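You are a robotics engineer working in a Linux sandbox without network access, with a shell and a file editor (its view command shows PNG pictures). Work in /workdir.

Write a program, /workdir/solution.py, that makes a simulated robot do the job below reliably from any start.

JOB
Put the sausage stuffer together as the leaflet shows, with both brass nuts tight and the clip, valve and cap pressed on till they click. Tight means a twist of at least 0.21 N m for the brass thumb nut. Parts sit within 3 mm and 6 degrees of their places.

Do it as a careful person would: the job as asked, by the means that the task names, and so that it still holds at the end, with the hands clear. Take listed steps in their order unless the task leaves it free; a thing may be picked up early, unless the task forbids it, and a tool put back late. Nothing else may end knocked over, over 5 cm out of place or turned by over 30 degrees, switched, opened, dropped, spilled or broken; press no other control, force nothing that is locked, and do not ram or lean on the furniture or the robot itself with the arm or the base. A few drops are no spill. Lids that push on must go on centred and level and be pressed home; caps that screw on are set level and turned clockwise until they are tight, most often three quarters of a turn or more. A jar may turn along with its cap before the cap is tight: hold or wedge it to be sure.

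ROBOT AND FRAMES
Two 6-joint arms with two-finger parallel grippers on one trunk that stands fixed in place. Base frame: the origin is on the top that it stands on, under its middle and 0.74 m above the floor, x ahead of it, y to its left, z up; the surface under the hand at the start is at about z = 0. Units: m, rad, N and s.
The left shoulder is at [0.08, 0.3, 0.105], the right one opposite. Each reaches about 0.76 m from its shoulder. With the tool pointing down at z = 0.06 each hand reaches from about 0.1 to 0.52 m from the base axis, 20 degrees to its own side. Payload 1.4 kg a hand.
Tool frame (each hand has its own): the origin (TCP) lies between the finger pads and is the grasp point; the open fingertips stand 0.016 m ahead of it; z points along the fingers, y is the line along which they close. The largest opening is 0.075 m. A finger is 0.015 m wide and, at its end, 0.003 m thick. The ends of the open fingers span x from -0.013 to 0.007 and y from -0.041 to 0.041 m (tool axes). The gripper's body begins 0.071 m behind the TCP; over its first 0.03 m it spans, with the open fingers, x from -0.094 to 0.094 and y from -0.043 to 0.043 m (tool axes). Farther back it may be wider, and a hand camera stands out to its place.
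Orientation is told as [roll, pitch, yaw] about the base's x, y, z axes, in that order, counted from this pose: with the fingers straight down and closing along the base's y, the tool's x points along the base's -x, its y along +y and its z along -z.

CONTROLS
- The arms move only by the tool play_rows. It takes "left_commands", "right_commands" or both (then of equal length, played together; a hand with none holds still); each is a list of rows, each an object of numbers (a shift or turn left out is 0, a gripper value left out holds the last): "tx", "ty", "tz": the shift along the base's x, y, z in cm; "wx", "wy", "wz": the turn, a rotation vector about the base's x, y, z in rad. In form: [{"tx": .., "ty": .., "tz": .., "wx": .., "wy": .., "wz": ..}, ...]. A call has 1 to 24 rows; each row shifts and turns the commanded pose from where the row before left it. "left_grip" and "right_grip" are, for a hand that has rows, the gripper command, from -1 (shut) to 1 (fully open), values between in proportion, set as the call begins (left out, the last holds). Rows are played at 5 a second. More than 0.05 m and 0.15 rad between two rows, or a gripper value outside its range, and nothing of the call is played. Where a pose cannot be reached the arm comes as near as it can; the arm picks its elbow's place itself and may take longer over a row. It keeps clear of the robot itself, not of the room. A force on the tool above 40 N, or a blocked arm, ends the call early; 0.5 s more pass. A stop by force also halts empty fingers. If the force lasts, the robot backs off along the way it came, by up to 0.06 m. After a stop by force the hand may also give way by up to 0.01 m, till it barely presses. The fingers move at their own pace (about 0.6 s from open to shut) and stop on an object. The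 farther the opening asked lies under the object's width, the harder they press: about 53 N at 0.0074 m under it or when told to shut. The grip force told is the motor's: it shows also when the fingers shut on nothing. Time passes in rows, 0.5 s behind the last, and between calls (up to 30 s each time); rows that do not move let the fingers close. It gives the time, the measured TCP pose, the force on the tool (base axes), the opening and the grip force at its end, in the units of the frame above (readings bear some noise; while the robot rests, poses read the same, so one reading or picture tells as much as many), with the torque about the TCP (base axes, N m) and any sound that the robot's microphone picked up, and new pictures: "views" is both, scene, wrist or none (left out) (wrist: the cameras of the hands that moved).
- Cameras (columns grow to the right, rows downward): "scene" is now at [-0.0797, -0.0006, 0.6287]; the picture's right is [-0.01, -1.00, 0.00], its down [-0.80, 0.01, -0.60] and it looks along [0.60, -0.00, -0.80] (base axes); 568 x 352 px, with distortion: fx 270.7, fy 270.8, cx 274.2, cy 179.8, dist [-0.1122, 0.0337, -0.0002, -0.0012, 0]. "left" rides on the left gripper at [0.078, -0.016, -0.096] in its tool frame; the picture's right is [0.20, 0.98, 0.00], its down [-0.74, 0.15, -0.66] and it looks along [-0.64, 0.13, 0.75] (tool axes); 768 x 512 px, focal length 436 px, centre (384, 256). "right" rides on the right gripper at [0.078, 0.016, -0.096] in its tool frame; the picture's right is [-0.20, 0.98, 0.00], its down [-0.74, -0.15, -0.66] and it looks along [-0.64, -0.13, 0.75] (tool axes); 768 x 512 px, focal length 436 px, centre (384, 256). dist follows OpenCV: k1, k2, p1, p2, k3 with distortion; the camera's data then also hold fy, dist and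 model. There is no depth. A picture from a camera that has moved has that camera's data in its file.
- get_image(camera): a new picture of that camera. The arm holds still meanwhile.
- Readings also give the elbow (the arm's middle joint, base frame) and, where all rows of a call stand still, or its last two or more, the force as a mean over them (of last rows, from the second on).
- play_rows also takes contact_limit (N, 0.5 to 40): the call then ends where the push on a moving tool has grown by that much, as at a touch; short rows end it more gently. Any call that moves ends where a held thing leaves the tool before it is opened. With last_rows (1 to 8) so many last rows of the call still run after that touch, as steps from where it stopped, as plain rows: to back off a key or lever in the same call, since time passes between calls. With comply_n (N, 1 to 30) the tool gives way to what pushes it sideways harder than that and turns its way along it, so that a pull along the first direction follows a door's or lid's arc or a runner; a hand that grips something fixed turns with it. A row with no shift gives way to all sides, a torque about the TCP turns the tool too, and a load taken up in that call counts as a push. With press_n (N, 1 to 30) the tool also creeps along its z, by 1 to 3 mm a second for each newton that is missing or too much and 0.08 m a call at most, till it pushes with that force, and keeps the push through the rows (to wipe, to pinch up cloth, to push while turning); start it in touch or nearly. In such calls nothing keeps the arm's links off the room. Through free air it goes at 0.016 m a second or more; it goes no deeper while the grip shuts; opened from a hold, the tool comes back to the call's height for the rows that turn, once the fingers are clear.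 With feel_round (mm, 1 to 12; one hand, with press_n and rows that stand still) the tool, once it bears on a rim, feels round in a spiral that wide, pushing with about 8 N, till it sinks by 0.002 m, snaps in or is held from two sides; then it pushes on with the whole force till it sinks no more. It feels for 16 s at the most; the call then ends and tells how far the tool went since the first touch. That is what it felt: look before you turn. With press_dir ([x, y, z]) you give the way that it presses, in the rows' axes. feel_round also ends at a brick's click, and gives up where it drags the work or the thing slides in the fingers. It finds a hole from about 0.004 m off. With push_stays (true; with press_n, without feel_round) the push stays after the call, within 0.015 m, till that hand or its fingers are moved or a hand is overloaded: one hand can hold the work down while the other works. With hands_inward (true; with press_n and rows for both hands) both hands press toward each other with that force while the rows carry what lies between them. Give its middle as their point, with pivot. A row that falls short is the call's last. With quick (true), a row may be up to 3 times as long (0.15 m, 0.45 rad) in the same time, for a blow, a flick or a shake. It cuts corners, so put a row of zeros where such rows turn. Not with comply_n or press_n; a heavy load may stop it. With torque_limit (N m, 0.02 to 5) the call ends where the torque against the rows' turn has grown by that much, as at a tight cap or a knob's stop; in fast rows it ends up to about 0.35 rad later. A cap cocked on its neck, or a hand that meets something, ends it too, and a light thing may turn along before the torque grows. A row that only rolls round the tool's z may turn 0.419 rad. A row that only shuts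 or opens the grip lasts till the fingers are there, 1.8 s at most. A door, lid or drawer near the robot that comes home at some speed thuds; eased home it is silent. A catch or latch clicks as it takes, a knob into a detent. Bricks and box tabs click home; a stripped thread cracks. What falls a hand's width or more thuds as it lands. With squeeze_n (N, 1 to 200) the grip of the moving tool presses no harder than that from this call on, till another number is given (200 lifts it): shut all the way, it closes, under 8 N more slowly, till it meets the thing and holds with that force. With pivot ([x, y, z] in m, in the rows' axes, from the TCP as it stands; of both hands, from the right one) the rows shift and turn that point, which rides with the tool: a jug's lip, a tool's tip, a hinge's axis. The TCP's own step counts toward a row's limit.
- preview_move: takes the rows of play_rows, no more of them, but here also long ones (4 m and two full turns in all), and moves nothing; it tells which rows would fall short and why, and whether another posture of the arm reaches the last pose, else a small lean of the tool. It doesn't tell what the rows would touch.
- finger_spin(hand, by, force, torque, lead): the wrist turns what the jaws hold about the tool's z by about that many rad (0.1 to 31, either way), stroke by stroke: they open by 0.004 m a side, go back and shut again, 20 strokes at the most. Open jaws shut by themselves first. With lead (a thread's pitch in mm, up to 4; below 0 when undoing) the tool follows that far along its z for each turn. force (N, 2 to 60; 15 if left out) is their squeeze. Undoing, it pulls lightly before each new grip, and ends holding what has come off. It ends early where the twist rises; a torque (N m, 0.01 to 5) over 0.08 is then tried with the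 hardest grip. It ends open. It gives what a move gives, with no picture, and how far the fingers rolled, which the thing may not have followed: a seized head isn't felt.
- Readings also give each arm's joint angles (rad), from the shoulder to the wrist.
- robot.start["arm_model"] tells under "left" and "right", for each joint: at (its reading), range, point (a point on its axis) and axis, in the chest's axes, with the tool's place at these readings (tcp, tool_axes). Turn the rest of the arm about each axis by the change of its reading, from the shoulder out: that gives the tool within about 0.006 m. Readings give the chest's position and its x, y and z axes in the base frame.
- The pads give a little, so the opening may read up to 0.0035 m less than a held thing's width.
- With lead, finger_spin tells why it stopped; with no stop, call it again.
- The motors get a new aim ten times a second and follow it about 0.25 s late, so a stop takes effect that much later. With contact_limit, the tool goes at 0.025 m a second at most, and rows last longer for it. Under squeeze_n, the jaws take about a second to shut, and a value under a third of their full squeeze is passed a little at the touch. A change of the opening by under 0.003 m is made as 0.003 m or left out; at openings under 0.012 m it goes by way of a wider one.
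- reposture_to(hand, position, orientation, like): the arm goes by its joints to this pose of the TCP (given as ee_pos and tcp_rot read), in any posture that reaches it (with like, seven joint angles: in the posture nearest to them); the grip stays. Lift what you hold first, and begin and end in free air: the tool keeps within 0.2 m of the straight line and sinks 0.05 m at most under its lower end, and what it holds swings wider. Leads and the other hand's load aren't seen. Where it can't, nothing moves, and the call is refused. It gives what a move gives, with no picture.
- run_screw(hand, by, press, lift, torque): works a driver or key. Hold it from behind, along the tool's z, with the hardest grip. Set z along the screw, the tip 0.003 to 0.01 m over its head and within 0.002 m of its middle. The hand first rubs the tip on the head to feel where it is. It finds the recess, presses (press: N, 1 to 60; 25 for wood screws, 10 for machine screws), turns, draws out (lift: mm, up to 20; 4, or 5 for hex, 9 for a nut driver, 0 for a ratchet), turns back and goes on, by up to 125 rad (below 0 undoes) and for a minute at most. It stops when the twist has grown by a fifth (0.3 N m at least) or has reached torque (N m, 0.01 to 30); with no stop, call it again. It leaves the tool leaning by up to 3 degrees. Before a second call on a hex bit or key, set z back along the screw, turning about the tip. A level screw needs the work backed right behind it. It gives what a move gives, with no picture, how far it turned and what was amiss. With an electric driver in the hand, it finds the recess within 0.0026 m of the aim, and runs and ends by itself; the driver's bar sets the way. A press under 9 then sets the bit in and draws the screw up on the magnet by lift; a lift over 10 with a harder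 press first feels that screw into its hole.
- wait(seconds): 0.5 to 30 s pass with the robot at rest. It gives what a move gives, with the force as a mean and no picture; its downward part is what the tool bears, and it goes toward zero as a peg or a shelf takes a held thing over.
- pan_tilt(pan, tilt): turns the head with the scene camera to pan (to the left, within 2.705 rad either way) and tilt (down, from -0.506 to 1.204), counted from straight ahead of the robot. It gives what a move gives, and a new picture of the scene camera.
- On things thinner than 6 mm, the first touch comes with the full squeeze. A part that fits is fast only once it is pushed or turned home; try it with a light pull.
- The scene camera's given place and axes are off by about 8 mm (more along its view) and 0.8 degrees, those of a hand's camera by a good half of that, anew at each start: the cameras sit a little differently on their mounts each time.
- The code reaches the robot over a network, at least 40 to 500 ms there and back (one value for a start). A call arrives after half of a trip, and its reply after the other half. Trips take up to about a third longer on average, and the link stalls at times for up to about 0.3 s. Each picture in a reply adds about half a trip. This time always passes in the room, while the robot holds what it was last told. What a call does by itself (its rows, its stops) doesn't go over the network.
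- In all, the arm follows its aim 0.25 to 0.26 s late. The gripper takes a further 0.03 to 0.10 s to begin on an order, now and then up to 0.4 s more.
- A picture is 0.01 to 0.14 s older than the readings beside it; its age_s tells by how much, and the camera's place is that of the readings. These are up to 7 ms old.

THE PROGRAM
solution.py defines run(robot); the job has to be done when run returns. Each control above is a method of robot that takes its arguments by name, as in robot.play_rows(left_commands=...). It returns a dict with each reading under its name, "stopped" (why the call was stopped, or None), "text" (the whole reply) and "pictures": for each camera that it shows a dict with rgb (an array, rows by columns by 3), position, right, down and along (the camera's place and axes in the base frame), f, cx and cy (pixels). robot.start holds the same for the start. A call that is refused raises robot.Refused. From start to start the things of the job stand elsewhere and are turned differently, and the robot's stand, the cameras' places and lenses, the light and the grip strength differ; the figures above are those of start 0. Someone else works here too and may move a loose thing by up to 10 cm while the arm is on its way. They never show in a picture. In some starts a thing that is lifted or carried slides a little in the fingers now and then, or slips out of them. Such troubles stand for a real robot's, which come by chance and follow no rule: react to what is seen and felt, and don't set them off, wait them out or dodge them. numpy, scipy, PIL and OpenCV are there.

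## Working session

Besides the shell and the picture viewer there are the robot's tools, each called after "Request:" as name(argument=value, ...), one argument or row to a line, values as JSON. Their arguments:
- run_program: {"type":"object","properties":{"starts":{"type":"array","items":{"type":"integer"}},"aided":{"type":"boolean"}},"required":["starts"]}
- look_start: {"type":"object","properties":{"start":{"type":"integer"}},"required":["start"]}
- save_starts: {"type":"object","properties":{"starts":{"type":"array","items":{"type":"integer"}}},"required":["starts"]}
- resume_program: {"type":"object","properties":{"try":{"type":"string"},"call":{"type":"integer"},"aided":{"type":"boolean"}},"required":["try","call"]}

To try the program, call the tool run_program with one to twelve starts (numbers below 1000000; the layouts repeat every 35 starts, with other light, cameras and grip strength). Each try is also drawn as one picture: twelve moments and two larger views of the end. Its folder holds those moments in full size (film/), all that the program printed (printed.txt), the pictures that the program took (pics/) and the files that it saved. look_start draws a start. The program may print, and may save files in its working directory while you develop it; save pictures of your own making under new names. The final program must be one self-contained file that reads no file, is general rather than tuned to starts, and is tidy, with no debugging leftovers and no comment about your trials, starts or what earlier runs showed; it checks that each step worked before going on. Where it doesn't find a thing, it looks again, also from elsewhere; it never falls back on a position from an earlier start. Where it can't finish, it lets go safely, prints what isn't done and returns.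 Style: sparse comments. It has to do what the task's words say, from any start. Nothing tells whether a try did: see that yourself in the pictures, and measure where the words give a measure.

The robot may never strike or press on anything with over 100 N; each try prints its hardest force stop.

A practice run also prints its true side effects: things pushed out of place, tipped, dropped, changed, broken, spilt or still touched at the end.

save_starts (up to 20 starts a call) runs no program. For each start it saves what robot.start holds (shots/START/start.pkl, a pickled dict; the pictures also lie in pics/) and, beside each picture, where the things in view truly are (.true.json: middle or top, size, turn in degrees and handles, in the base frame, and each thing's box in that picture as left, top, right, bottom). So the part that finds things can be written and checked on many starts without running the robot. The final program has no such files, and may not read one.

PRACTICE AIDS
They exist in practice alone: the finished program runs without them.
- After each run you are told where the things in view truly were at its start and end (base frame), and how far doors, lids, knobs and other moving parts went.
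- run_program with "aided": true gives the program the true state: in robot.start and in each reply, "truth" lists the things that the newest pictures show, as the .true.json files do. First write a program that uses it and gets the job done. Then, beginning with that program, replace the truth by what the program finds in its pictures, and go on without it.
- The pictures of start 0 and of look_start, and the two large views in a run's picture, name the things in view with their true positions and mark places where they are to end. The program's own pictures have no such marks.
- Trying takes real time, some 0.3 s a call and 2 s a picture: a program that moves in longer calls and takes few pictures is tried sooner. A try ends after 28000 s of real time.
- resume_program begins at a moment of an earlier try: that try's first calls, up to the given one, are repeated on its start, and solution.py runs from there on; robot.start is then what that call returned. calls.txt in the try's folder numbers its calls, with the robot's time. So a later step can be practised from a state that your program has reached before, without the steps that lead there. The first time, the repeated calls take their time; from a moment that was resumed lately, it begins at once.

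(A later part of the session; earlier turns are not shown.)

```bash
cd /workdir; cat src/a_geometry.py src/b_shapes.py src/d_arm.py
```

```text
"""Assembles the sausage stuffer: model-based vision, planned grasps and guarded insertions."""
import collections
import functools
import itertools
import re

import cv2
import numpy as np
from scipy import ndimage
from scipy.sparse import csgraph
from scipy.spatial import cKDTree

MM = 1e-3
DEG = np.pi / 180
EX, EY, EZ = np.eye(3)


# ---------------------------------------------------------------- poses

def norm(v):
    return np.sqrt(np.einsum('...i,...i->...', v, v))


def unit(v):
    v = np.asarray(v, float)
    return v / np.maximum(np.linalg.norm(v, axis=-1, keepdims=True), 1e-12)


def rot(w):
    return cv2.Rodrigues(np.asarray(w, float))[0]


def rotvec(R):
    w = np.array([R[2, 1] - R[1, 2], R[0, 2] - R[2, 0], R[1, 0] - R[0, 1]]) / 2
    angle = np.arctan2(norm(w), (np.trace(R) - 1) / 2)
    return unit(w) * angle if angle < 3 else cv2.Rodrigues(np.array(R))[0].ravel()


def about_axis(k, angle):
    i, j = (k + 1) % 3, (k + 2) % 3
    R = np.zeros(np.shape(angle) + (3, 3))
    R[..., k, k] = 1
    R[..., i, i] = R[..., j, j] = np.cos(angle)
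    R[..., j, i] = np.sin(angle)
    R[..., i, j] = -R[..., j, i]
    return R


rx, ry, rz = (functools.partial(about_axis, k) for k in range(3))


def pose(p=(0, 0, 0), R=np.eye(3)):
    T = np.zeros(np.broadcast_shapes(np.shape(p)[:-1], np.shape(R)[:-2]) + (4, 4))
    T[..., :3, :3], T[..., :3, 3], T[..., 3, 3] = R, p, 1
    return T


def inv(T):
    return np.linalg.inv(T)


def apply(T, points):
    return np.asarray(points) @ T[:3, :3].T + T[:3, 3]


def shifted(T, d):
    return pose(T[..., :3, 3] + d, T[..., :3, :3])


def turned(T, w, about):
    R = rot(w)
    return pose(about + R @ (T[:3, 3] - about), R @ T[:3, :3])


def skew(v):
    return np.array([[0, -v[2], v[1]], [v[2], 0, -v[0]], [-v[1], v[0], 0]])


def arc_factor(w):
    angle, W = max(norm(w), 1e-4), skew(w)
    return np.eye(3) + (1 - np.cos(angle)) / angle ** 2 * W + (angle - np.sin(angle)) / angle ** 3 * W @ W


def nudge(twist):
    return pose(arc_factor(twist[3:]) @ twist[:3], rot(twist[3:]))


def twist_between(A, B):
    """The twist, in A's axes, for which A @ nudge(twist) is B."""
    D = inv(A) @ B
    w = rotvec(D[:3, :3])
    return np.r_[np.linalg.solve(arc_factor(w), D[:3, 3]), w]


def blend(A, B, t):
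    R = rot(t * rotvec(B[:3, :3] @ A[:3, :3].T)) @ A[:3, :3]
    return pose(A[:3, 3] + t * (B[:3, 3] - A[:3, 3]), R)


def line(A, B, step, turn=0.08):
    """Poses from just after A up to B."""
    count = max(norm(B[:3, 3] - A[:3, 3]) / step, norm(twist_between(A, B)[3:]) / turn, 1)
    return [blend(A, B, t) for t in np.linspace(0, 1, int(np.ceil(count)) + 1)[1:]]


def spread(shift, turn):
    """Covariance of a twist from deviations in mm and degrees."""
    return np.diag(np.r_[np.broadcast_to(shift, 3) * MM, np.broadcast_to(turn, 3) * DEG] ** 2)


def adjoint(T):
    A = np.zeros((6, 6))
    A[:3, :3] = A[3:, 3:] = T[:3, :3]
    A[:3, 3:] = skew(T[:3, 3]) @ T[:3, :3]
    return A


def swing(a, b):
    """The shortest turn, as a rotation vector, that takes direction a to b."""
    w = np.cross(a, b)
    return unit(w) * np.arctan2(norm(w), np.dot(a, b))


def wrap(a):
    return (a + np.pi) % (2 * np.pi) - np.pi


# ---------------------------------------------------------------- meshes

def filleted(corners, steps=4):
    """Turns (x, y[, radius]) corners into a polyline with arcs."""
    out = []
    for i, c in enumerate(corners):
        p = np.array(c[:2], float)
        if len(c) < 3:
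            out.append(p)
            continue
        a, b = (unit(np.array(corners[k % len(corners)][:2]) - p) for k in (i - 1, i + 1))
        half = np.arccos(a @ b) / 2
        centre = p + unit(a + b) * c[2] / np.sin(half)
        u, v = (p + d * c[2] / np.tan(half) - centre for d in (a, b))
        out += [centre + c[2] * unit(u + (v - u) * t) for t in np.linspace(0, 1, steps + 1)]
    return np.array(out)


def lathe(profile, at=(0, 0, 0), R=np.eye(3), n=36):
    """A turned solid; the (r, z) profile runs out along the foot and up the outside."""
    a = np.arange(n) * 2 * np.pi / n
    rings = [np.c_[r * np.cos(a), r * np.sin(a), np.full(n, z)] for r, z in filleted(profile)]
    return np.array(rings) @ R.T + at


def slab(width, depth, corner, profile, at=(0, 0, 0), R=np.eye(3)):
    """A rounded rectangle swept along an (inset, z) profile; an inset of 99 closes it."""
    rings = []
    for inset, z in filleted(profile):
        w, d = max(width / 2 - inset, 1e-3), max(depth / 2 - inset, 1e-3)
        r = min(corner, w / 2, d / 2)
        loop = filleted([(w, -d, r), (w, d, r), (-w, d, r), (-w, -d, r)])
        rings.append(np.c_[loop, np.full(len(loop), z)])
    return np.array(rings) @ R.T + at


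def prism(outline, z0, z1, at=(0, 0, 0), R=np.eye(3)):
    loop = filleted(outline)
    middle = np.tile(loop.mean(0), (len(loop), 1))
    rings = [np.c_[xy, np.full(len(loop), z)] for xy, z in ((middle, z0), (loop, z0), (loop, z1), (middle, z1))]
    return np.array(rings) @ R.T + at


def box(x0, x1, y0, y1, z0, z1):
    (x0, x1), (y0, y1) = sorted((x0, x1)), sorted((y0, y1))
    return prism([(x1, y0), (x1, y1), (x0, y1), (x0, y0)], z0, z1)


class Mesh:
    """Quads and edges of some lofts, given in mm as (colour, rings) pairs."""

    def __init__(self, lofts):
        quads, normals, ends, sides, colours = [], [], [], [], []
        for colour, G in lofts:
            G = G * MM
            H = np.roll(G, -1, 1)
            N = unit(np.cross(H[1:] - G[:-1], G[1:] - H[:-1]))
            quads.append(np.stack([G[:-1], H[:-1], H[1:], G[1:]], 2).reshape(-1, 4, 3))
            normals.append(N.reshape(-1, 3))
            colours += [colour] * len(normals[-1])
            rim = np.concatenate([np.zeros_like(N[:1]), N, np.zeros_like(N[:1])])
            for a, b, m, n in ((G, H, rim[:-1], rim[1:]), (G[:-1], G[1:], np.roll(N, 1, 1), N)):
                ends.append(np.stack([a, b], 2).reshape(-1, 2, 3))
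                sides.append(np.stack([m, n], 2).reshape(-1, 2, 3))
        self.quads, self.normals = np.concatenate(quads), np.concatenate(normals)
        self.ends, self.sides = np.concatenate(ends), np.concatenate(sides)
        self.colours = np.array(colours)
        self.area = norm(np.cross(self.quads[:, 2] - self.quads[:, 0], self.quads[:, 3] - self.quads[:, 1])) / 2
        self.real = norm(self.ends[:, 1] - self.ends[:, 0]) > 0.05 * MM
        self.crease = (self.sides[:, 0] * self.sides[:, 1]).sum(1) < np.cos(33 * DEG)
        self.vertices = np.unique(self.quads.reshape(-1, 3).round(5), axis=0)
        self.centre = (self.vertices.min(0) + self.vertices.max(0)) / 2
        self.radius = norm(self.vertices - self.centre).max()

    def surface(self, step):
        """Evenly spread surface points with their normals and colours."""
        q = self.quads
        nu = np.ceil(np.maximum(norm(q[:, 1] - q[:, 0]), norm(q[:, 2] - q[:, 3])) / step * 1.5).astype(int)
        nv = np.ceil(np.maximum(norm(q[:, 3] - q[:, 0]), norm(q[:, 2] - q[:, 1])) / step * 1.5).astype(int)
        count = nu * nv * (self.area > 1e-9)
        face = np.repeat(np.arange(len(q)), count)
        k = np.arange(len(face)) - np.repeat(np.cumsum(count) - count, count)
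        u, v = ((k % nu[face] + 0.5) / nu[face])[:, None], ((k // nu[face] + 0.5) / nv[face])[:, None]
        p = (q[face, 0] * (1 - u) + q[face, 1] * u) * (1 - v) + (q[face, 3] * (1 - u) + q[face, 2] * u) * v
        cells = np.c_[np.floor(p / step), np.round(0.7 * self.normals[face])].astype(int)
        keep = np.unique(cells, axis=0, return_index=True)[1]
        return p[keep], self.normals[face[keep]], self.colours[face[keep]]

    def outline(self, eye):
        """Edges that show as lines from a point in the mesh's own frame."""
        facing = (self.sides * (eye - self.ends[:, :1])).sum(2) > 0
        contour = facing[:, 0] != facing[:, 1]
        return np.flatnonzero(self.real & (contour | (self.crease & facing.any(1))))

    def first_hit(self, T, rays):
        """Depth at which camera rays (z = 1) meet the mesh, posed at T in the camera's frame."""
        depth = np.full(len(rays), np.inf)
        centre = apply(T, self.centre)
        near = np.flatnonzero(norm(np.cross(unit(rays), centre)) < self.radius)
        if not len(near):
            return depth
        eye = inv(T)[:3, 3]
        offset = (self.normals * (self.quads[:, 0] - eye)).sum(1)
        front = (offset < 0) & (self.area > 1e-9)
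        q = self.quads[front] - eye
        walls = np.cross(np.roll(q, -1, 1), q).astype(np.float32)
        d = rays[near] @ T[:3, :3]
        inside = np.ones((len(d), len(q)), bool)
        for k in range(4):
            inside &= d.astype(np.float32) @ walls[:, k].T >= -1e-11
        i, j = np.nonzero(inside)
        t = offset[front][j] / np.minimum((d[i] * self.normals[front][j]).sum(1), -1e-9)
        np.minimum.at(depth, near[i], t)
        return depth


# ---------------------------------------------------------------- parts

RED, STEEL, MEAT, WHITE, BLUE, BRASS, BLACK, WOOD, PAPER, TABLE, HOLE = range(11)
FRONT = rx(np.pi / 2)
UPRIGHT, ON_SIDE, UPSIDE_DOWN = np.eye(3), rx(np.pi / 2), rx(np.pi)
ALL_ROUND = rz(np.arange(24) * 15 * DEG)
HALF_TURN = rz(np.array([0, np.pi]))
VENT = np.array([24.4, 0, 18])

# Where to pinch a part (mm): the middle, the closing axis, the width, and half the faces' length and height
Site = collections.namedtuple('Site', 'centre axis width half_length half_height cost', defaults=[0])


class Shape:
    """A part's looks and bulk, the turns that leave it alike, how it can lie and where it can be pinched."""

    def __init__(self, lofts, alike=(UPRIGHT,), rests=(UPRIGHT,), sites=(), lean=180, glare=0.1):
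        self.mesh, self.glare = Mesh(lofts), glare * MM
        self.alike, self.round, self.sites, self.lean = pose(R=np.array(alike)), len(alike) > 4, sites, lean
        self.rests = [pose(-(self.mesh.vertices @ R[2]).min() * EZ, R) for R in rests]
        self.cell = np.clip(self.mesh.radius / 30, 2.5 * MM, 6 * MM)
        skin = self.mesh.surface(self.cell / 2.5)[0]
        self.tree, self.corner = cKDTree(skin), skin.min(0) - 0.08
        empty = np.ones(np.ceil((skin.max(0) + 0.08 - self.corner) / self.cell).astype(int), bool)
        empty[tuple(((skin - self.corner) / self.cell).astype(int).T)] = False
        self.field = (ndimage.distance_transform_edt(empty) * self.cell).astype(np.float32)
        self.cloud = self.mesh.surface(np.clip(self.mesh.radius / 10, 3 * MM, 8 * MM))[0]
        self.corners = np.array(list(itertools.product(*zip(skin.min(0), skin.max(0)))))
        self.patches = self.mesh.surface(self.mesh.radius / 12)

    def distance(self, points):
        cells = np.clip(((points - self.corner) / self.cell).astype(int), 0, np.array(self.field.shape) - 1)
        d = self.field[cells[..., 0], cells[..., 1], cells[..., 2]]
        near = d < 2.1 * self.cell
        d[near] = self.tree.query(points[near])[0]
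        return d


def frame_shape():
    ring = [[(r * np.cos(a), r * np.sin(a), z) for r, z in ((39.7, 14), (39.7, 25.8), (46, 25.8), (46, 14))]
            for a in np.linspace(-54.6, 234.6, 56) * DEG]
    rim = [[(x * (37.1 + out), y * (26.3 + out) - 115, z) for x, y in ((1, -1), (1, 1), (-1, 1), (-1, -1))]
           for out, z in ((3.3, 14), (3.3, 17.2), (0, 17.2), (0, 14))]
    post = [(12, 14), (12, 17.8), (9, 20.1), (9, 144), (3.7, 144), (3.7, 170), (2.5, 171.3), (0, 171.3)]
    lofts = [(RED, slab(179.7, 209.6, 4.1, [(120, 1.4), (0, 1.4, 4.2), (0, 14, 4.2), (120, 14)], at=(0, -45, 0))),
             (RED, np.array(ring)), (RED, np.array(rim))]
    for s in (-1, 1):
        lofts += [(RED, box(s * 23.5, s * 29.8, -51.7, -34.3, 14, 27.4)), (STEEL, lathe(post, at=(s * 70, 0, 0)))]
    return Shape(lofts, glare=0.3)


def barrel_shape():
    lofts = [(STEEL, lathe([(0, 0), (39.5, 0), (39.5, 95), (37.3, 95), (37.3, 71)], n=72)),
             (MEAT, lathe([(37.3, 71), (0, 71)], n=72)),
             (STEEL, box(-22, 22, -45.4, -33, 3.5, 41)), (STEEL, box(-22, 22, -53.4, -45.4, 3.5, 6.5))]
    for s in (-1, 1):
        lofts += [(STEEL, box(s * 18, s * 22.1, -53.4, -45.4, 6.5, 41)),
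                  (STEEL, box(s * 13.5, s * 18, -53.4, -50.6, 6.5, 39))]
    return Shape(lofts, sites=[Site(R @ (38.4, 0, 85), R @ EX, 2.2, 1, 10) for R in ALL_ROUND], lean=40, glare=0.4)


def horn_shape():
    flange = prism([(16.9 * x, 16.9 * y, 4.5) for x, y in ((1, -1), (1, 1), (-1, 1), (-1, -1))], 0, 4, R=FRONT)
    tube = lathe([(12.6, 4), (8.05, 32.5), (6.6, 86), (5.4, 86), (5.4, 60)], R=FRONT)
    return Shape([(WHITE, flange), (WHITE, tube)], ry(np.arange(4) * np.pi / 2), (rx(7.2 * DEG), rx(-np.pi / 2)),
                 [Site((0, -24, 0), EX, 21, 8, 0, 0.4), Site((0, -44, 0), EX, 16, 10, 0)])


def clip_shape():
    lofts = [(BLACK, slab(52, 14.6, 1.9, [(99, 8.9), (0, 8.9), (0, 17.7, 1.9), (99, 17.7)]))]
    lofts += [(BLACK, box(s * 22.7, s * 26, -7.15, 7.15, 0, 8.9)) for s in (-1, 1)]
    return Shape(lofts, HALF_TURN, (UPRIGHT, ON_SIDE, UPSIDE_DOWN), [Site((0, 0, 9), EX, 52, 6, 8)])


def piston_shape():
    return Shape([(WHITE, lathe([(0, 0), (36, 0, 1.5), (36, 6)], n=64)), (BLUE, lathe([(36, 6), (36, 11)], n=64)),
                  (WHITE, lathe([(36, 11), (36, 18, 1), (11, 18)], n=64)),
                  (WHITE, lathe([(11, 18), (11, 36), (4.9, 36), (4.9, 18)])),
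                  (HOLE, lathe([(3.05, 0), (3.05, -18)], at=VENT, n=20))],
                 sites=[Site((0, 0, 28), R @ EX, 22, 0, 8) for R in ALL_ROUND[:12]], lean=50)


def yoke_shape():
    lofts = [(RED, box(-86, 86, -15.9, 15.9, 0.3, 9.7)), (RED, box(-19.8, 33.8, -21.9, 21.9, 10, 45)),
             (STEEL, lathe([(9, 22), (9, 43.9), (0, 43.9)], at=(16, 0, 28.2), R=FRONT)),
             (STEEL, box(11.4, 20.6, -67.9, -43.9, 23.6, 32.8))]
    lofts += [(HOLE, lathe([(r, z), (r, 0)], at=(x, 0, 0), n=24))
              for x, r, z in ((-70, 4.9, 9.7), (70, 4.9, 9.7), (0, 6.5, 45))]
    return Shape(lofts, lean=60, sites=[Site((7, -3, 33), EX, 53.6, 10, 12), Site((-5, 0, 35), EY, 43.8, 10, 10, 0.4)])


def crank_shape():
    socket = [[(5.3 * x, y, 5.3 * z) for x, z in ((1, -1), (1, 1), (-1, 1), (-1, -1))] for y in (0, -21.8)]
    grip = [(0, 19.6), (6, 19.6), (9.8, 25), (10.2, 60), (6, 64.4), (0, 64.4)]
    return Shape([(STEEL, lathe([(0, 0), (10.9, 0), (10.9, 21.8), (0, 21.8)], R=FRONT)), (HOLE, np.array(socket)),
                  (STEEL, box(8, 77, -19.6, -15.5, -6.5, 6.5)), (BLACK, lathe(grip, at=(70, 0, 0), R=FRONT))],
                 rests=(UPRIGHT, ry(np.pi)), glare=0.4,
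                 sites=[Site((33, -17.6, 0), EY, 4.2, 12, 6.5), Site((70, -42, 0), EX, 20, 14, 0, 2)])


def rod_shape():
    profile = [(0, 0), (4.4, 0), (4.4, 20), (5.7, 24), (5.7, 114), (6, 115), (6, 129, 1), (0, 129)]
    return Shape([(STEEL, lathe(profile, n=20))], ALL_ROUND, (ON_SIDE,), [Site((0, 0, 120), EX, 12, 0, 8)], glare=0.4)


def board_shape():
    return Shape([(WOOD, slab(270, 70, 2, [(150, 0), (0, 0), (0, 10, 1.5), (150, 10)])),
                  (WOOD, lathe([(15.9, 10), (15.9, 34), (5, 34), (5, 10)], at=(-105, 0, 0))),
                  (WOOD, lathe([(8, 10), (8, 17), (3, 17), (3, 10)], at=(-55, 0, 0)))])


@functools.lru_cache()
def shapes():
    lying = (UPRIGHT, ON_SIDE, UPSIDE_DOWN)
    pan = [(99, 0), (0, 0, 1.5), (0, 10), (0.25, 13.7), (1.9, 13.7), (2, 2, 1.5), (99, 2)]
    valve = [(0, -4.8), (2.2, -4.8), (2.75, -3.8), (2.75, 0), (7, 0), (7, 15.6, 1.9), (0, 15.6)]
    nut = [(3.9, 0), (11, 0), (11, 5.1), (13.6, 5.1), (13.6, 15.6), (11.8, 18), (3.9, 18), (3.9, 0)]
    cap = [(6, 0), (11, 0), (11, 21, 5), (0, 21)]
    sheet = slab(420, 297, 1, [(250, -2), (0, -2), (0, 0), (250, 0)], at=rx(63 * DEG) @ (0, 148.5, 0), R=rx(63 * DEG))
    return dict(
        frame=frame_shape(), barrel=barrel_shape(), horn=horn_shape(), clip=clip_shape(), piston=piston_shape(),
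        yoke=yoke_shape(), crank=crank_shape(), rod=rod_shape(), board=board_shape(), leaflet=Shape([(PAPER, sheet)]),
        pan=Shape([(STEEL, slab(72, 50, 4.7, pan))], HALF_TURN, lean=60, glare=0.8,
                  sites=[Site((0, 0, 8), EY, 50, 12, 6), Site((34.8, 0, 8), EX, 2.4, 8, 6, 1),
                         Site((0, 23.8, 8), EY, 2.4, 12, 6, 1), Site((-34.8, 0, 8), EX, 2.4, 8, 6, 1),
                         Site((0, -23.8, 8), EY, 2.4, 12, 6, 1)]),
        valve=Shape([(BLUE, lathe(valve, n=24))], ALL_ROUND, lying[1:], [Site((0, 0, 7.5), EX, 14, 0, 7)]),
        nut=Shape([(BRASS, lathe(nut))], ALL_ROUND, lying, [Site((0, 0, 10.4), EX, 27.4, 0, 5.3)], glare=0.25),
        cap=Shape([(BLACK, lathe(cap))], ALL_ROUND, lying, [Site((0, 0, 8.5), EX, 22, 0, 8.5)]))


# ---------------------------------------------------------------- the arms' geometry

LOW = np.array([-2.583, -1.536, 0.38, -1.536, 0.035, -2.059])
HIGH = np.array([3.019, 2.059, 3.054, 1.536, 3.107, 2.059])
LINKS = np.array([[0.02, 0, 0], [0, 0, 0.264], [-0.06, 0, 0.245], [0, 0, 0.0741], [0, 0, 0], [0.044, 0, 0.1662]])
FULL_OPENING = 0.075
# Cross-sections of a finger: z, back and front x, inner and outer offset from the pad (mm)
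FINGER = np.array([(-59, -65.8, 8.9, 2.3, 24.6), (-13.8, -27.4, 8.1, 0, 6.4), (11.5, -9.7, 7.6, 0, 2.2),
                   (14, -3.1, 7.1, -0.5, 1.8)])


def shoulder(side):
    return np.array([0.06, 0.3 * side, 0.105])


def chain(side, q):
    """The joints' points (the last is the TCP), their axes and the tool's pose."""
    turns = (rz(-side * q[..., 0]), ry(q[..., 1]), ry(q[..., 2]), ry(q[..., 3]),
             rx(-side * (q[..., 4] - np.pi / 2)), rz(-side * q[..., 5]))
    R, points, axes = np.eye(3), [shoulder(side) + 0 * q[..., :1]], []
    for turn, link, axis in zip(turns, LINKS, (-side * EZ, EY, EY, EY, -side * EX, -side * EZ)):
        R = R @ turn
        axes.append(R @ axis)
        points.append(points[-1] + R @ link)
    return np.stack(points, -2), np.stack(axes, -2), pose(points[-1], R)


def forward(side, q):
    return chain(side, q)[2]


def inverse(side, T):
    """Joint angles for tool poses; NaN where out of reach."""
    w = T[..., :3, 3] - T[..., :3, :3] @ LINKS[5] - shoulder(side)
    heading = np.arctan2(w[..., 1], w[..., 0])
    M = rz(-heading) @ T[..., :3, :3]
    pitch = np.arctan2(M[..., 0, 2], M[..., 2, 2]) % (2 * np.pi)
    u = norm(w[..., :2]) - LINKS[0, 0] - LINKS[3, 2] * np.sin(pitch)
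    v = w[..., 2] - LINKS[3, 2] * np.cos(pitch)
    upper, fore = norm(LINKS[1:3])
    cosine = (u * u + v * v - upper ** 2 - fore ** 2) / (2 * upper * fore)
    bend = np.arccos(np.where(abs(cosine) < 0.9995, cosine, np.nan))
    lift = np.arctan2(u, v) - np.arctan2(fore * np.sin(bend), upper + fore * cosine)
    elbow = bend + np.arctan2(-LINKS[2, 0], LINKS[2, 2])
    return np.stack([-side * heading, lift, elbow, pitch - lift - elbow,
                     np.pi / 2 + side * np.arcsin(np.clip(M[..., 1, 2], -1, 1)),
                     -side * np.arctan2(M[..., 1, 0], M[..., 1, 1])], -1)


def gravity_torques(points, axes):
    middles = (points[1:6] + points[2:7]) / 2
    moments = np.cross(middles[None] - points[:6, None], -9.81 * EZ) * np.array([1.47, 0.98, 0.47, 0.4, 0.6])[:, None]
    return (np.einsum('jkc,jc->jk', moments, axes) * np.triu(np.ones((6, 5)), -1)).sum(1)


def finger_lofts(opening, sections=FINGER):
    lofts = []
    for s in (-1, 1):
        pad = opening / MM / 2
        rings = [[(front, s * (pad + inner), z), (front, s * (pad + outer), z),
                  (back, s * (pad + 0.4 * inner + 0.6 * outer), z), (back, s * (pad + inner), z)][::s]
                 for z, back, front, inner, outer in sections]
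        lofts.append((BLACK, np.array(rings + [[np.mean(rings[-1], 0)] * 4])))
    return lofts


HAND_BODY = [(BLACK, box(-70, 10, -62, 62, -77, -54)), (BLACK, box(-94, -15, -43, 43, -101, -71)),
             (BLACK, lathe([(0, -200), (32, -200), (32, -77), (0, -77)], at=(-44, 0, 0), n=12))]


@functools.lru_cache(200)
def hand_mesh(opening_mm):
    return Mesh(finger_lofts(opening_mm * MM) + HAND_BODY)


@functools.lru_cache(200)
def hand_balls(opening_mm):
    """Balls (centre, radius) that cover a hand and its camera; they are finest at the fingertips."""
    sections = np.r_[FINGER[:2], [(10, -13, 7.5, 0, 3.2), (16, -8, 7, 0, 3)]]
    fingers = Mesh(finger_lofts(opening_mm * MM, sections))
    fine, coarse = fingers.surface(3.5 * MM)[0], fingers.surface(9 * MM)[0]
    groups = [(fine[fine[:, 2] > -0.012], 0), (coarse[coarse[:, 2] <= -0.012], 2 * MM),
              (Mesh(HAND_BODY).surface(20 * MM)[0], 7 * MM),
              ([(x, y, -0.1) for x in (0.02, 0.05, 0.078) for y in (-0.016, 0.016)], 20 * MM)]
    return np.concatenate([np.c_[p, np.full(len(p), r)] for p, r in groups])


def link_balls(side, q):
    points = chain(side, q)[0]
    forearm = points[..., 2, :] + (rz(-side * q[..., 0]) @ ry(q[..., 1] + q[..., 2]))[..., 0] * LINKS[2, 0]
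    spans = ((points[..., 1, :], points[..., 2, :], 0.05), (forearm, points[..., 3, :], 0.042),
             (points[..., 3, :], points[..., 4, :], 0.042))
    return np.stack([np.concatenate([a + (b - a) * t, r + 0 * a[..., :1]], -1)
                     for a, b, r in spans for t in np.linspace(0, 1, 6)], -2)


def placed_balls(T, balls):
    centres = balls[:, :3] @ np.swapaxes(T[..., :3, :3], -1, -2) + T[..., None, :3, 3]
    return np.concatenate([centres, np.broadcast_to(balls[:, 3:], centres[..., :1].shape)], -1)
```

```bash
cd /workdir; cat src/e_filter.py src/f_vision.py
```

```text
# ---------------------------------------------------------------- what is believed about the world

STATES = 190


class Guess:
    """A pose, with the derivative of its twist by the errors that the filter tracks."""

    def __init__(self, T, J=None):
        self.T, self.J = T, np.zeros((6, STATES)) if J is None else J

    def __matmul__(self, other):
        other = other if isinstance(other, Guess) else Guess(other)
        return Guess(self.T @ other.T, adjoint(inv(other.T)) @ self.J + other.J)

    def inverse(self):
        return Guess(inv(self.T), -adjoint(self.T) @ self.J)


class Filter:
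    """One Kalman filter over the arms' calibration and all poses."""

    def __init__(self):
        self.P, self.members, self.used = np.zeros((STATES, STATES)), [], 0

    def enrol(self, member, covariance):
        member.slot = slice(self.used, self.used + len(covariance))
        self.P[member.slot, member.slot] = covariance
        self.members.append(member)
        self.used = member.slot.stop

    def covariance(self, guess):
        return guess.J @ self.P @ guess.J.T

    def remap(self, slot, rows, noise):
        F = np.eye(STATES)
        F[slot] = rows
        self.P = F @ self.P @ F.T
        self.P[slot, slot] += noise

    def absorb(self, guess, information, pull):
        """Takes in a measurement of a guess's twist, given in information form."""
        cross = self.P @ guess.J.T
        gain = cross @ inv(np.eye(6) + information @ guess.J @ cross)
        self.P -= gain @ information @ cross.T
        self.P = (self.P + self.P.T) / 2
        step = gain @ pull
        for member in self.members:
            member.correct(step[member.slot])

    def tie(self, guess, T, covariance):
        information = inv(covariance)
        self.absorb(guess, information, information @ twist_between(guess.T, T))


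class Node:
    """An uncertain pose relative to a parent, or to the base frame."""

    def __init__(self, belief, T, covariance, parent=None):
        self.belief, self.local, self.parent = belief, T, parent
        belief.enrol(self, covariance)

    def correct(self, step):
        self.local = self.local @ nudge(step)

    def guess(self):
        own = Guess(self.local)
        own.J[:, self.slot] = np.eye(6)
        return self.parent.guess() @ own if self.parent else own

    @property
    def T(self):
        return self.parent.T @ self.local if self.parent else self.local

    def loosen(self, covariance):
        self.belief.P[self.slot, self.slot] += covariance

    def put(self, guess, covariance, parent=None):
        relative = parent.guess().inverse() @ guess if parent else guess
        self.belief.remap(self.slot, relative.J, covariance)
        self.local, self.parent = relative.T, parent

    def rides_on(self, other):
        return self is other or (isinstance(self.parent, Node) and self.parent.rides_on(other)) or self.parent is other


class Calibration:
    """How an arm's true tool pose differs from its readings."""

    OFFSET, PLAY, SAG, BACKLASH, BUILD = slice(0, 6), slice(6, 12), slice(12, 18), slice(18, 24), slice(24, 36)
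    PLAY_SIGMA = np.array([0.06, 0.07, 0.09, 0.12, 0.12, 0.15]) * DEG

    def __init__(self, belief, side, q):
        self.belief, self.side, self.q, self.slack, self.cached = belief, side, q, np.zeros(6), None
        self.values = np.r_[np.zeros(12), 0, 0.05, 0.3, 0.15, 0, 0, 0.08, 0.05, 0.03, 0.02, 0.07, 0.08, np.zeros(12)]
        self.values *= DEG
        belief.enrol(self, np.diag(np.r_[
            np.array([0.6, 0.6, 1.5, 2.2, 2.2, 2.2]) * DEG, self.PLAY_SIGMA,
            np.array([0, 0.05, 0.3, 0.25, 0.3, 0, 0.04, 0.04, 0.04, 0.04, 0.04, 0.04]) * DEG,
            np.array([3, 3, 2, 1.5, 1.5, 1.5, 1.5, 1.5]) * MM, np.array([0.3, 0.3, 0.4, 0.4]) * DEG] ** 2))

    def correct(self, step):
        self.values += step
        self.cached = None

    def slack_at(self, q):
        return np.clip(self.slack + (q - self.q) / (0.1 * DEG), -1, 1)

    def moved_to(self, q):
        self.shake(np.exp(-abs(q - self.q) / 0.3 - norm(q - self.q) / 1.5))
        self.slack, self.q = self.slack_at(q), q

    def shake(self, kept):
        """Forgets part of the joints' play, which changes as they move or take a load."""
        slot = slice(self.slot.start + self.PLAY.start, self.slot.start + self.PLAY.stop)
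        kept = np.broadcast_to(kept, 6)
        self.belief.remap(slot, np.eye(STATES)[slot] * kept[:, None], np.diag(self.PLAY_SIGMA ** 2 * (1 - kept ** 2)))
        self.values[self.PLAY] *= kept
        self.cached = None

    def bend(self):
        """Allows for the joints giving way while the tool bears on something."""
        slot = slice(self.slot.start + self.PLAY.start, self.slot.start + self.PLAY.stop)
        self.belief.P[slot, slot] += np.diag((2 * self.PLAY_SIGMA) ** 2)

    def evaluate(self, q):
        x, slack = self.values, self.slack_at(q)
        load = gravity_torques(*chain(self.side, q)[:2])
        points, axes, T = chain(self.side, q + x[self.OFFSET] + x[self.PLAY] + x[self.SAG] * load
                                - x[self.BACKLASH] * slack)
        shifts = [EX, EY, EZ, *unit(np.diff(points[1:4], axis=0)), *T[:3, :3].T]
        hinges = [*zip(points, axes), (points[0], EX), (points[0], EY), (points[5], T[:3, 0]), (points[5], T[:3, 1])]
        twists = adjoint(inv(T)) @ np.array([np.r_[np.cross(p, a), a] for p, a in hinges]
                                            + [np.r_[d, 0, 0, 0] for d in shifts]).T
        joints, build = twists[:, :6], np.c_[twists[:, 10:], twists[:, 6:10]]
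        guess = Guess(T @ nudge(build @ x[self.BUILD]))
        guess.J[:, self.slot] = np.c_[joints, joints, joints * load, -joints * slack, build]
        return guess

    def guess(self):
        self.cached = self.cached or self.evaluate(self.q)
        return self.cached

    @property
    def T(self):
        return self.guess().T

    def reading_for(self, T):
        wanted, q = inverse(self.side, T), self.q
        for _ in range(4):
            if np.isfinite(q).all():
                q = q + wanted - inverse(self.side, self.evaluate(q).T)
        return q

    def room(self, q):
        """How far true joint angles are from the nearest limit; -1 where there are none."""
        q = q - self.values[self.OFFSET]
        return np.nan_to_num(np.minimum(q - LOW, HIGH - q).min(-1), nan=-1.0)


# ---------------------------------------------------------------- pictures

# Each material's mean and deviation in (red - green, green - blue, brightness), as logarithms relative to the table
PALETTE = {RED: ((0.7, -0.11, -0.15), (0.12, 0.05, 0.3)), STEEL: ((-0.14, -0.14, 0.2), (0.05, 0.05, 0.4)),
           MEAT: ((0.24, -0.12, 0), (0.11, 0.04, 0.33)), WHITE: ((-0.18, -0.165, 0.58), (0.035, 0.04, 0.3)),
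           BLUE: ((-0.42, -0.55, -0.12), (0.18, 0.15, 0.3)), BRASS: ((0.11, 0.75, -0.3), (0.09, 0.22, 0.42)),
           BLACK: ((-0.11, -0.13, -0.75), (0.07, 0.08, 0.28)), WOOD: ((0.02, 0.13, 0.38), (0.04, 0.06, 0.22)),
           PAPER: ((-0.17, -0.15, 0.4), (0.04, 0.045, 0.3)), TABLE: ((0.01, 0.01, -0.1), (0.04, 0.045, 0.27))}
TABLE_TONE = np.log([113, 87, 64])
BINS, PAD = 8, 70


def tint(tones):
    red, green, blue = np.moveaxis(tones, -1, 0)
    return np.stack([red - green, green - blue, (red + green + blue) / 3], -1)


class Picture:
    def __init__(self, data, table_tone=None):
        self.rgb = np.ascontiguousarray(data['rgb'], np.uint8)
        u, _, vt = np.linalg.svd(np.array([data['right'], data['down'], data['along']]).T)
        self.told = pose(data['position'], u @ vt)
        self.size = np.array(self.rgb.shape[1::-1])
        self.f, self.c = data['f'], np.array([data['cx'], data['cy']]) - 0.5
        self.valid = np.ones(self.rgb.shape[:2], np.uint8)
        if data.get('dist') is not None:
            K = np.array([[self.f, 0, self.c[0]], [0, data.get('fy', self.f), self.c[1]], [0, 0, 1]])
            self.f, self.size = self.f * 2, np.array([1300, 800])
            self.c = (self.size - 1) / 2
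            ideal = np.array([[self.f, 0, self.c[0]], [0, self.f, self.c[1]], [0, 0, 1]])
            maps = cv2.initUndistortRectifyMap(K, np.asarray(data['dist'], float), None, ideal,
                                               tuple(self.size), cv2.CV_32FC1)
            self.rgb = cv2.remap(self.rgb, *maps, cv2.INTER_CUBIC, borderMode=cv2.BORDER_REPLICATE)
            self.valid = cv2.remap(self.valid, *maps, cv2.INTER_NEAREST)
        self.valid[:4] = self.valid[-4:] = self.valid[:, :4] = self.valid[:, -4:] = 0
        self.smooth = cv2.GaussianBlur(self.rgb.astype(np.float32), (0, 0), 0.7)
        self.tones = np.log(self.smooth + 10)
        self.table_tone = self.find_table_tone() if table_tone is None else table_tone

    def find_table_tone(self):
        ground = np.stack(np.meshgrid(np.linspace(0.05, 0.58, 120), np.linspace(-0.45, 0.45, 200), 0), -1)
        pixels = self.project(apply(inv(self.told), ground.reshape(-1, 3)))
        tones, tone = self.at(self.tones, pixels[self.contains(pixels)]), TABLE_TONE
        for width in (0.15, 0.1, 0.07, 0.05, 0.05, 0.05):
            weight = np.exp(-((tint(tones - tone) / (width, width, 6 * width)) ** 2).sum(1) / 2) + 1e-9
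            tone = weight @ tones / weight.sum() if len(tones) else tone
        return tone

    def project(self, points):
        return points[..., :2] / np.maximum(points[..., 2:], 1e-3) * self.f + self.c

    def rays(self, pixels):
        pixels = np.asarray(pixels, float)
        return np.concatenate([(pixels - self.c) / self.f, np.ones_like(pixels[..., :1])], -1)

    def at(self, image, pixels):
        index = np.clip(np.round(pixels), 0, self.size - 1).astype(int)
        return image[index[..., 1], index[..., 0]]

    def contains(self, pixels):
        return self.at(self.valid, pixels) > 0

    def pixel_motion(self, T, points):
        """Pixels that points of a body move by, for each component of the body's twist."""
        p = apply(T, points)
        z = np.maximum(p[:, 2], 0.02)[:, None, None]
        g = self.f / z * (T[:2, :3] - p[:, :2, None] / z * T[2, :3])
        return np.concatenate([g, np.cross(points[:, None], g)], -1)

    def silhouette(self, mesh, T):
        mask = np.zeros(self.size[::-1] // 2, np.uint8)
        corners = apply(T, mesh.quads)
        corners = corners[(corners[..., 2] > 0.01).all(1)]
        for quad in np.round(self.project(corners) / 2 - 0.25).astype(np.int32):
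            cv2.fillConvexPoly(mask, quad, 1)
        return cv2.dilate(mask, np.ones((3, 3))) > 0

    def blank(self, mask):
        """Stops the colours under a half-size mask from speaking for anything."""
        self.cues[BINS:, PAD:-PAD, PAD:-PAD][:, mask] = 0.1

    def materials(self):
        """For each material, how well each pixel's colour speaks for it; at half size."""
        colour = tint(cv2.resize(self.tones, tuple(self.size // 2), interpolation=cv2.INTER_AREA) - self.table_tone)
        odds = np.array([(1 + (((colour - mean) / width) ** 2).sum(-1) / 6) ** -4.5 / np.prod(width)
                         for mean, width in (PALETTE[k] for k in range(HOLE))], np.float32)
        odds[TABLE] *= 4
        pale = odds[[STEEL, WHITE, PAPER]].max(0)
        rivals = odds.sum(0) - odds[[STEEL, WHITE, PAPER]].sum(0) + pale + 1
        odds[STEEL] = pale
        odds[[WHITE, PAPER]] *= 2
        return np.minimum(odds / rivals, 1)

    def cues(self):
        """Half-size, padded maps of steps in tone by their direction, then those of the materials."""
        gx, gy = (cv2.Sobel(self.tones, -1, *order) / 8 for order in ((1, 0), (0, 1)))
        xx, xy, yy = ((a * b).sum(2) for a, b in ((gx, gx), (gx, gy), (gy, gy)))
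        maps = []
        for angle in np.arange(BINS) * 2 * np.pi / BINS:
            g = np.maximum(1.5 * ((xx - yy) * np.float32(np.cos(angle)) + 2 * xy * np.float32(np.sin(angle)))
                           - 0.5 * (xx + yy), 0)
            g = cv2.dilate(g / (g + 0.002), np.ones((3, 3)))
            maps.append(cv2.GaussianBlur(cv2.resize(g, tuple(self.size // 2), interpolation=cv2.INTER_AREA), (0, 0), 0.8))
        return np.pad(np.r_[maps, self.materials], ((0, 0), (PAD, PAD), (PAD, PAD)), constant_values=0.3)


def hidden(points, blockers, slack=1.5 * MM):
    """Which points in a camera's frame lie behind one of the (mesh, pose) blockers."""
    behind = np.zeros(len(points), bool)
    for mesh, T in blockers:
        behind |= mesh.first_hit(T, points / points[:, 2:]) < points[:, 2] - slack
    return behind


class Edges:
    """Sample points on the lines that one body shows in a picture."""

    def __init__(self, picture, mesh, T, blockers):
        spacing = np.clip(picture.f * mesh.radius / max(norm(apply(T, mesh.centre)), 0.05) / 20, 2, 7)
        index = mesh.outline(inv(T)[:3, 3])
        ends = apply(T, mesh.ends[index])
        length = np.minimum(norm(np.diff(picture.project(ends), axis=1)[:, 0]), 1200)
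        count = np.where((ends[..., 2] > 0.02).all(1), np.maximum(np.round(length / spacing), 1), 0).astype(int)
        k = np.repeat(np.arange(len(index)), count)
        t = (np.arange(len(k)) - np.repeat(np.cumsum(count) - count, count) + 0.5) / count[k]
        p = ends[k, 0] + (ends[k, 1] - ends[k, 0]) * t[:, None]
        keep = picture.contains(picture.project(p))
        k, p = k[keep], p[keep]
        normal = unit(np.cross(ends[k, 0], ends[k, 1])[:, :2])
        aside = np.c_[normal, np.zeros(len(p))] * p[:, 2:] / picture.f
        behind_itself = hidden(np.r_[p + 0.4 * aside, p - 0.4 * aside], [(mesh, T)]).reshape(2, -1).all(0)
        keep = ~behind_itself & ~hidden(np.r_[p + 2.5 * aside, p - 2.5 * aside], blockers).reshape(2, -1).any(0)
        self.points, self.normal, self.pixels = apply(inv(T), p[keep]), normal[keep], picture.project(p[keep])
        self.length = (length[k] / count[k])[keep]
        self.index = index[k[keep]]

    def search(self, picture, reach):
        """Finds the strongest steps in tone along each sample's normal."""
        along = self.normal[:, ::-1] * [1, -1]
        s = np.arange(-reach - 1.5, reach + 1.6, 0.5)
        across = self.pixels[:, None] + s[:, None] * self.normal[:, None]
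        tones = sum(cv2.remap(picture.smooth, (across + o * along[:, None]).astype(np.float32), None, cv2.INTER_LINEAR,
                              borderMode=cv2.BORDER_REPLICATE) for o in (-1.5, 0, 1.5)) / 3
        slope = tones[:, 2:] - tones[:, :-2]
        grey = slope.mean(2, keepdims=True)
        g = np.sqrt(grey[..., 0] ** 2 + 2.0 * ((slope - grey) ** 2).sum(2))
        left, mid, right = g[:, :-2], g[:, 1:-1], g[:, 2:]
        peak = np.where((mid > left) & (mid >= right), mid, 0) / (tones[:, 2:-2].mean(2) + 25)
        best = np.argsort(-peak, 1)[:, :4]
        left, mid, right, self.strength = (np.take_along_axis(v, best, 1) for v in (left, mid, right, peak))
        offset = s[2:-2][best] + 0.25 * (left - right) / np.minimum(left - 2 * mid + right, -1e-9) * (self.strength > 0)
        self.found = offset + (self.pixels * self.normal).sum(1)[:, None]

    def residuals(self, picture, T, scale):
        """Distance of each sample to its likeliest step, and how far to trust it."""
        r = self.found - (picture.project(apply(T, self.points)) * self.normal).sum(1)[:, None]
        trust = self.strength ** 2 / (self.strength ** 2 + 0.03 ** 2) / (1 + (r / scale) ** 2) ** 2
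        best = np.argmax(trust * np.sqrt(self.strength), 1)[:, None]
        return np.take_along_axis(r, best, 1)[:, 0], np.take_along_axis(trust, best, 1)[:, 0]


def showing_patches(picture, shape, T, blockers):
    """Surface points in view, with their material and the pixels that each covers."""
    points, normals, colours = shape.patches
    p = apply(T, points)
    facing = -(normals @ T[:3, :3].T * unit(p)).sum(1)
    k = np.flatnonzero((facing > 0.15) & (colours != HOLE) & (p[:, 2] > 0.02) & picture.contains(picture.project(p)))
    k = k[~hidden(p[k], [(shape.mesh, T), *blockers])]
    return points[k], colours[k], facing[k] * (picture.f * shape.mesh.radius / 12 / p[k, 2]) ** 2


def even_draw(weights, count):
    return np.searchsorted(np.cumsum(weights), (np.arange(count) + 0.5) / count * weights.sum())


class Template:
    """A body's edges and colours as a list of lookups in a picture's cue maps."""

    def __init__(self, picture, shape, T, blockers, count=120):
        edges = Edges(picture, shape.mesh, T, blockers)
        patches, colours, areas = showing_patches(picture, shape, T, blockers)
        self.usable = edges.length.sum() > 25 and len(patches) > 3
        if self.usable:
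            e, c = even_draw(edges.length, count), even_draw(areas * np.where(colours == STEEL, 0.3, 1), count // 2)
            bins = np.round(np.arctan2(edges.normal[e, 1], edges.normal[e, 0]) / np.pi * BINS).astype(int) % BINS
            self.points, self.maps = np.r_[edges.points[e], patches[c]], np.r_[bins, BINS + colours[c]]

    def scores(self, picture, T, reach):
        """The match at each shift by two pixels, up to reach such steps either way."""
        spots = np.round(picture.project(apply(T, self.points)) / 2 - 0.25).astype(int) + PAD - reach
        spots = np.clip(spots, 0, picture.size // 2 + 2 * PAD - 2 * reach - 1)
        return sum(picture.cues[m, y:y + 2 * reach + 1, x:x + 2 * reach + 1]
                   for m, (x, y) in zip(self.maps, spots)) / len(spots)


class Sighting:
    """A body's pose in a camera's frame, fitted to its edges from a first guess and under a prior."""

    def __init__(self, picture, shape, prior, covariance, blockers, start, reach):
        self.T, self.support, self.colour, self.length, self.merit = start, 0.0, 0.0, 0.0, -1.0
        firmness = inv(covariance + spread(0.02, 0.02))
        for reach in [r for r in (10, 6) if r <= reach] + [3.5, 2.5]:
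            edges = Edges(picture, shape.mesh, self.T, blockers)
            if edges.length.sum() < 25:
                return
            edges.search(picture, reach)
            for _ in range(4):
                r, trust = edges.residuals(picture, self.T, 0.4 * reach)
                J = np.einsum('ni,nij->nj', edges.normal, picture.pixel_motion(self.T, edges.points))
                J[:, 5] *= not shape.round
                weighted = J.T * trust * edges.length / 4
                information, pull = weighted @ J, weighted @ r
                error = twist_between(prior, self.T)
                self.T = self.T @ nudge(np.linalg.solve(information + firmness, pull - firmness @ error))
        self.edges, self.length = edges, edges.length.sum()
        self.support = trust @ edges.length / self.length
        self.surprise = error @ firmness @ error
        damping = inv(np.eye(6) + information @ self.model_error(picture, shape, edges))
        self.information, self.pull = damping @ information, damping @ (pull + information @ error)
        patches, colours, areas = showing_patches(picture, shape, self.T, blockers)
        if len(patches):
            x, y = np.clip(picture.project(apply(self.T, patches)) // 2, 0, picture.size // 2 - 1).astype(int).T
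            areas = areas * np.where(colours == STEEL, 0.3, 1)
            self.colour = picture.materials[colours, y, x] @ areas / areas.sum()
        self.merit = self.support + 0.3 * self.colour - 0.004 * self.surprise

    def model_error(self, picture, shape, edges):
        """What no number of edge samples averages out; blur mostly falsifies the distance."""
        middle = edges.points.mean(0)
        sight = middle - inv(self.T)[:3, 3]
        pixel, size = norm(sight) / picture.f, max(norm(edges.points - middle).mean(), 3 * MM)
        bias = shape.glare + 0.2 * pixel
        error = np.diag(np.r_[[0.4 * shape.glare + 0.2 * pixel] * 3, [bias / size] * 3] ** 2)
        error[:3, :3] += np.outer(sight, sight) * (bias / size) ** 2
        lever = adjoint(pose(middle))
        return lever @ error @ lever.T


def sight(picture, shape, prior, covariance, blockers):
    """Searches a picture for a body within the uncertainty of its pose; None if it is out of view."""
    template = Template(picture, shape, prior, blockers)
    if not template.usable:
        return None
    motion = picture.pixel_motion(prior, template.points)
    if shape.round:
        motion[..., 5] = 0

    def blur(C):
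        return np.sqrt(np.einsum('nij,jk,nik->n', motion, C, motion).mean())

    starts = [prior]
    if blur(covariance) > 2.5:
        shift = motion.mean(0)
        shift_covariance = shift @ covariance @ shift.T + np.eye(2)
        gain = covariance @ shift.T @ inv(shift_covariance)
        rest = covariance - gain @ shift @ covariance
        reach = int(min(1.7 * np.sqrt(np.linalg.eigvalsh(shift_covariance)[1]) + 2, PAD - 5))
        shifts = 2.0 * np.stack(np.meshgrid(*[np.arange(-reach, reach + 1)] * 2), -1)
        penalty = 0.004 * np.einsum('yxi,ij,yxj->yx', shifts, inv(shift_covariance), shifts)
        draws = np.random.default_rng(0).multivariate_normal(np.zeros(6), rest, int(min(2 * blur(rest) ** 2, 60)),
                                                             check_valid='ignore')
        found = []
        for draw in [np.zeros(6), *draws]:
            draw[5] *= not shape.round
            scores = template.scores(picture, prior @ nudge(draw), reach) - penalty
            found.append((scores.max(), draw + gain @ shifts.reshape(-1, 2)[scores.argmax()]))
        found.sort(key=lambda item: -item[0])
        starts = [prior @ nudge(twist) for _, twist in found[:3]]
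    reach = 10 if blur(covariance) > 12 else 6 if blur(covariance) > 1.2 else 0
    return max((Sighting(picture, shape, prior, covariance, blockers, start, reach) for start in starts),
               key=lambda s: s.merit)
```

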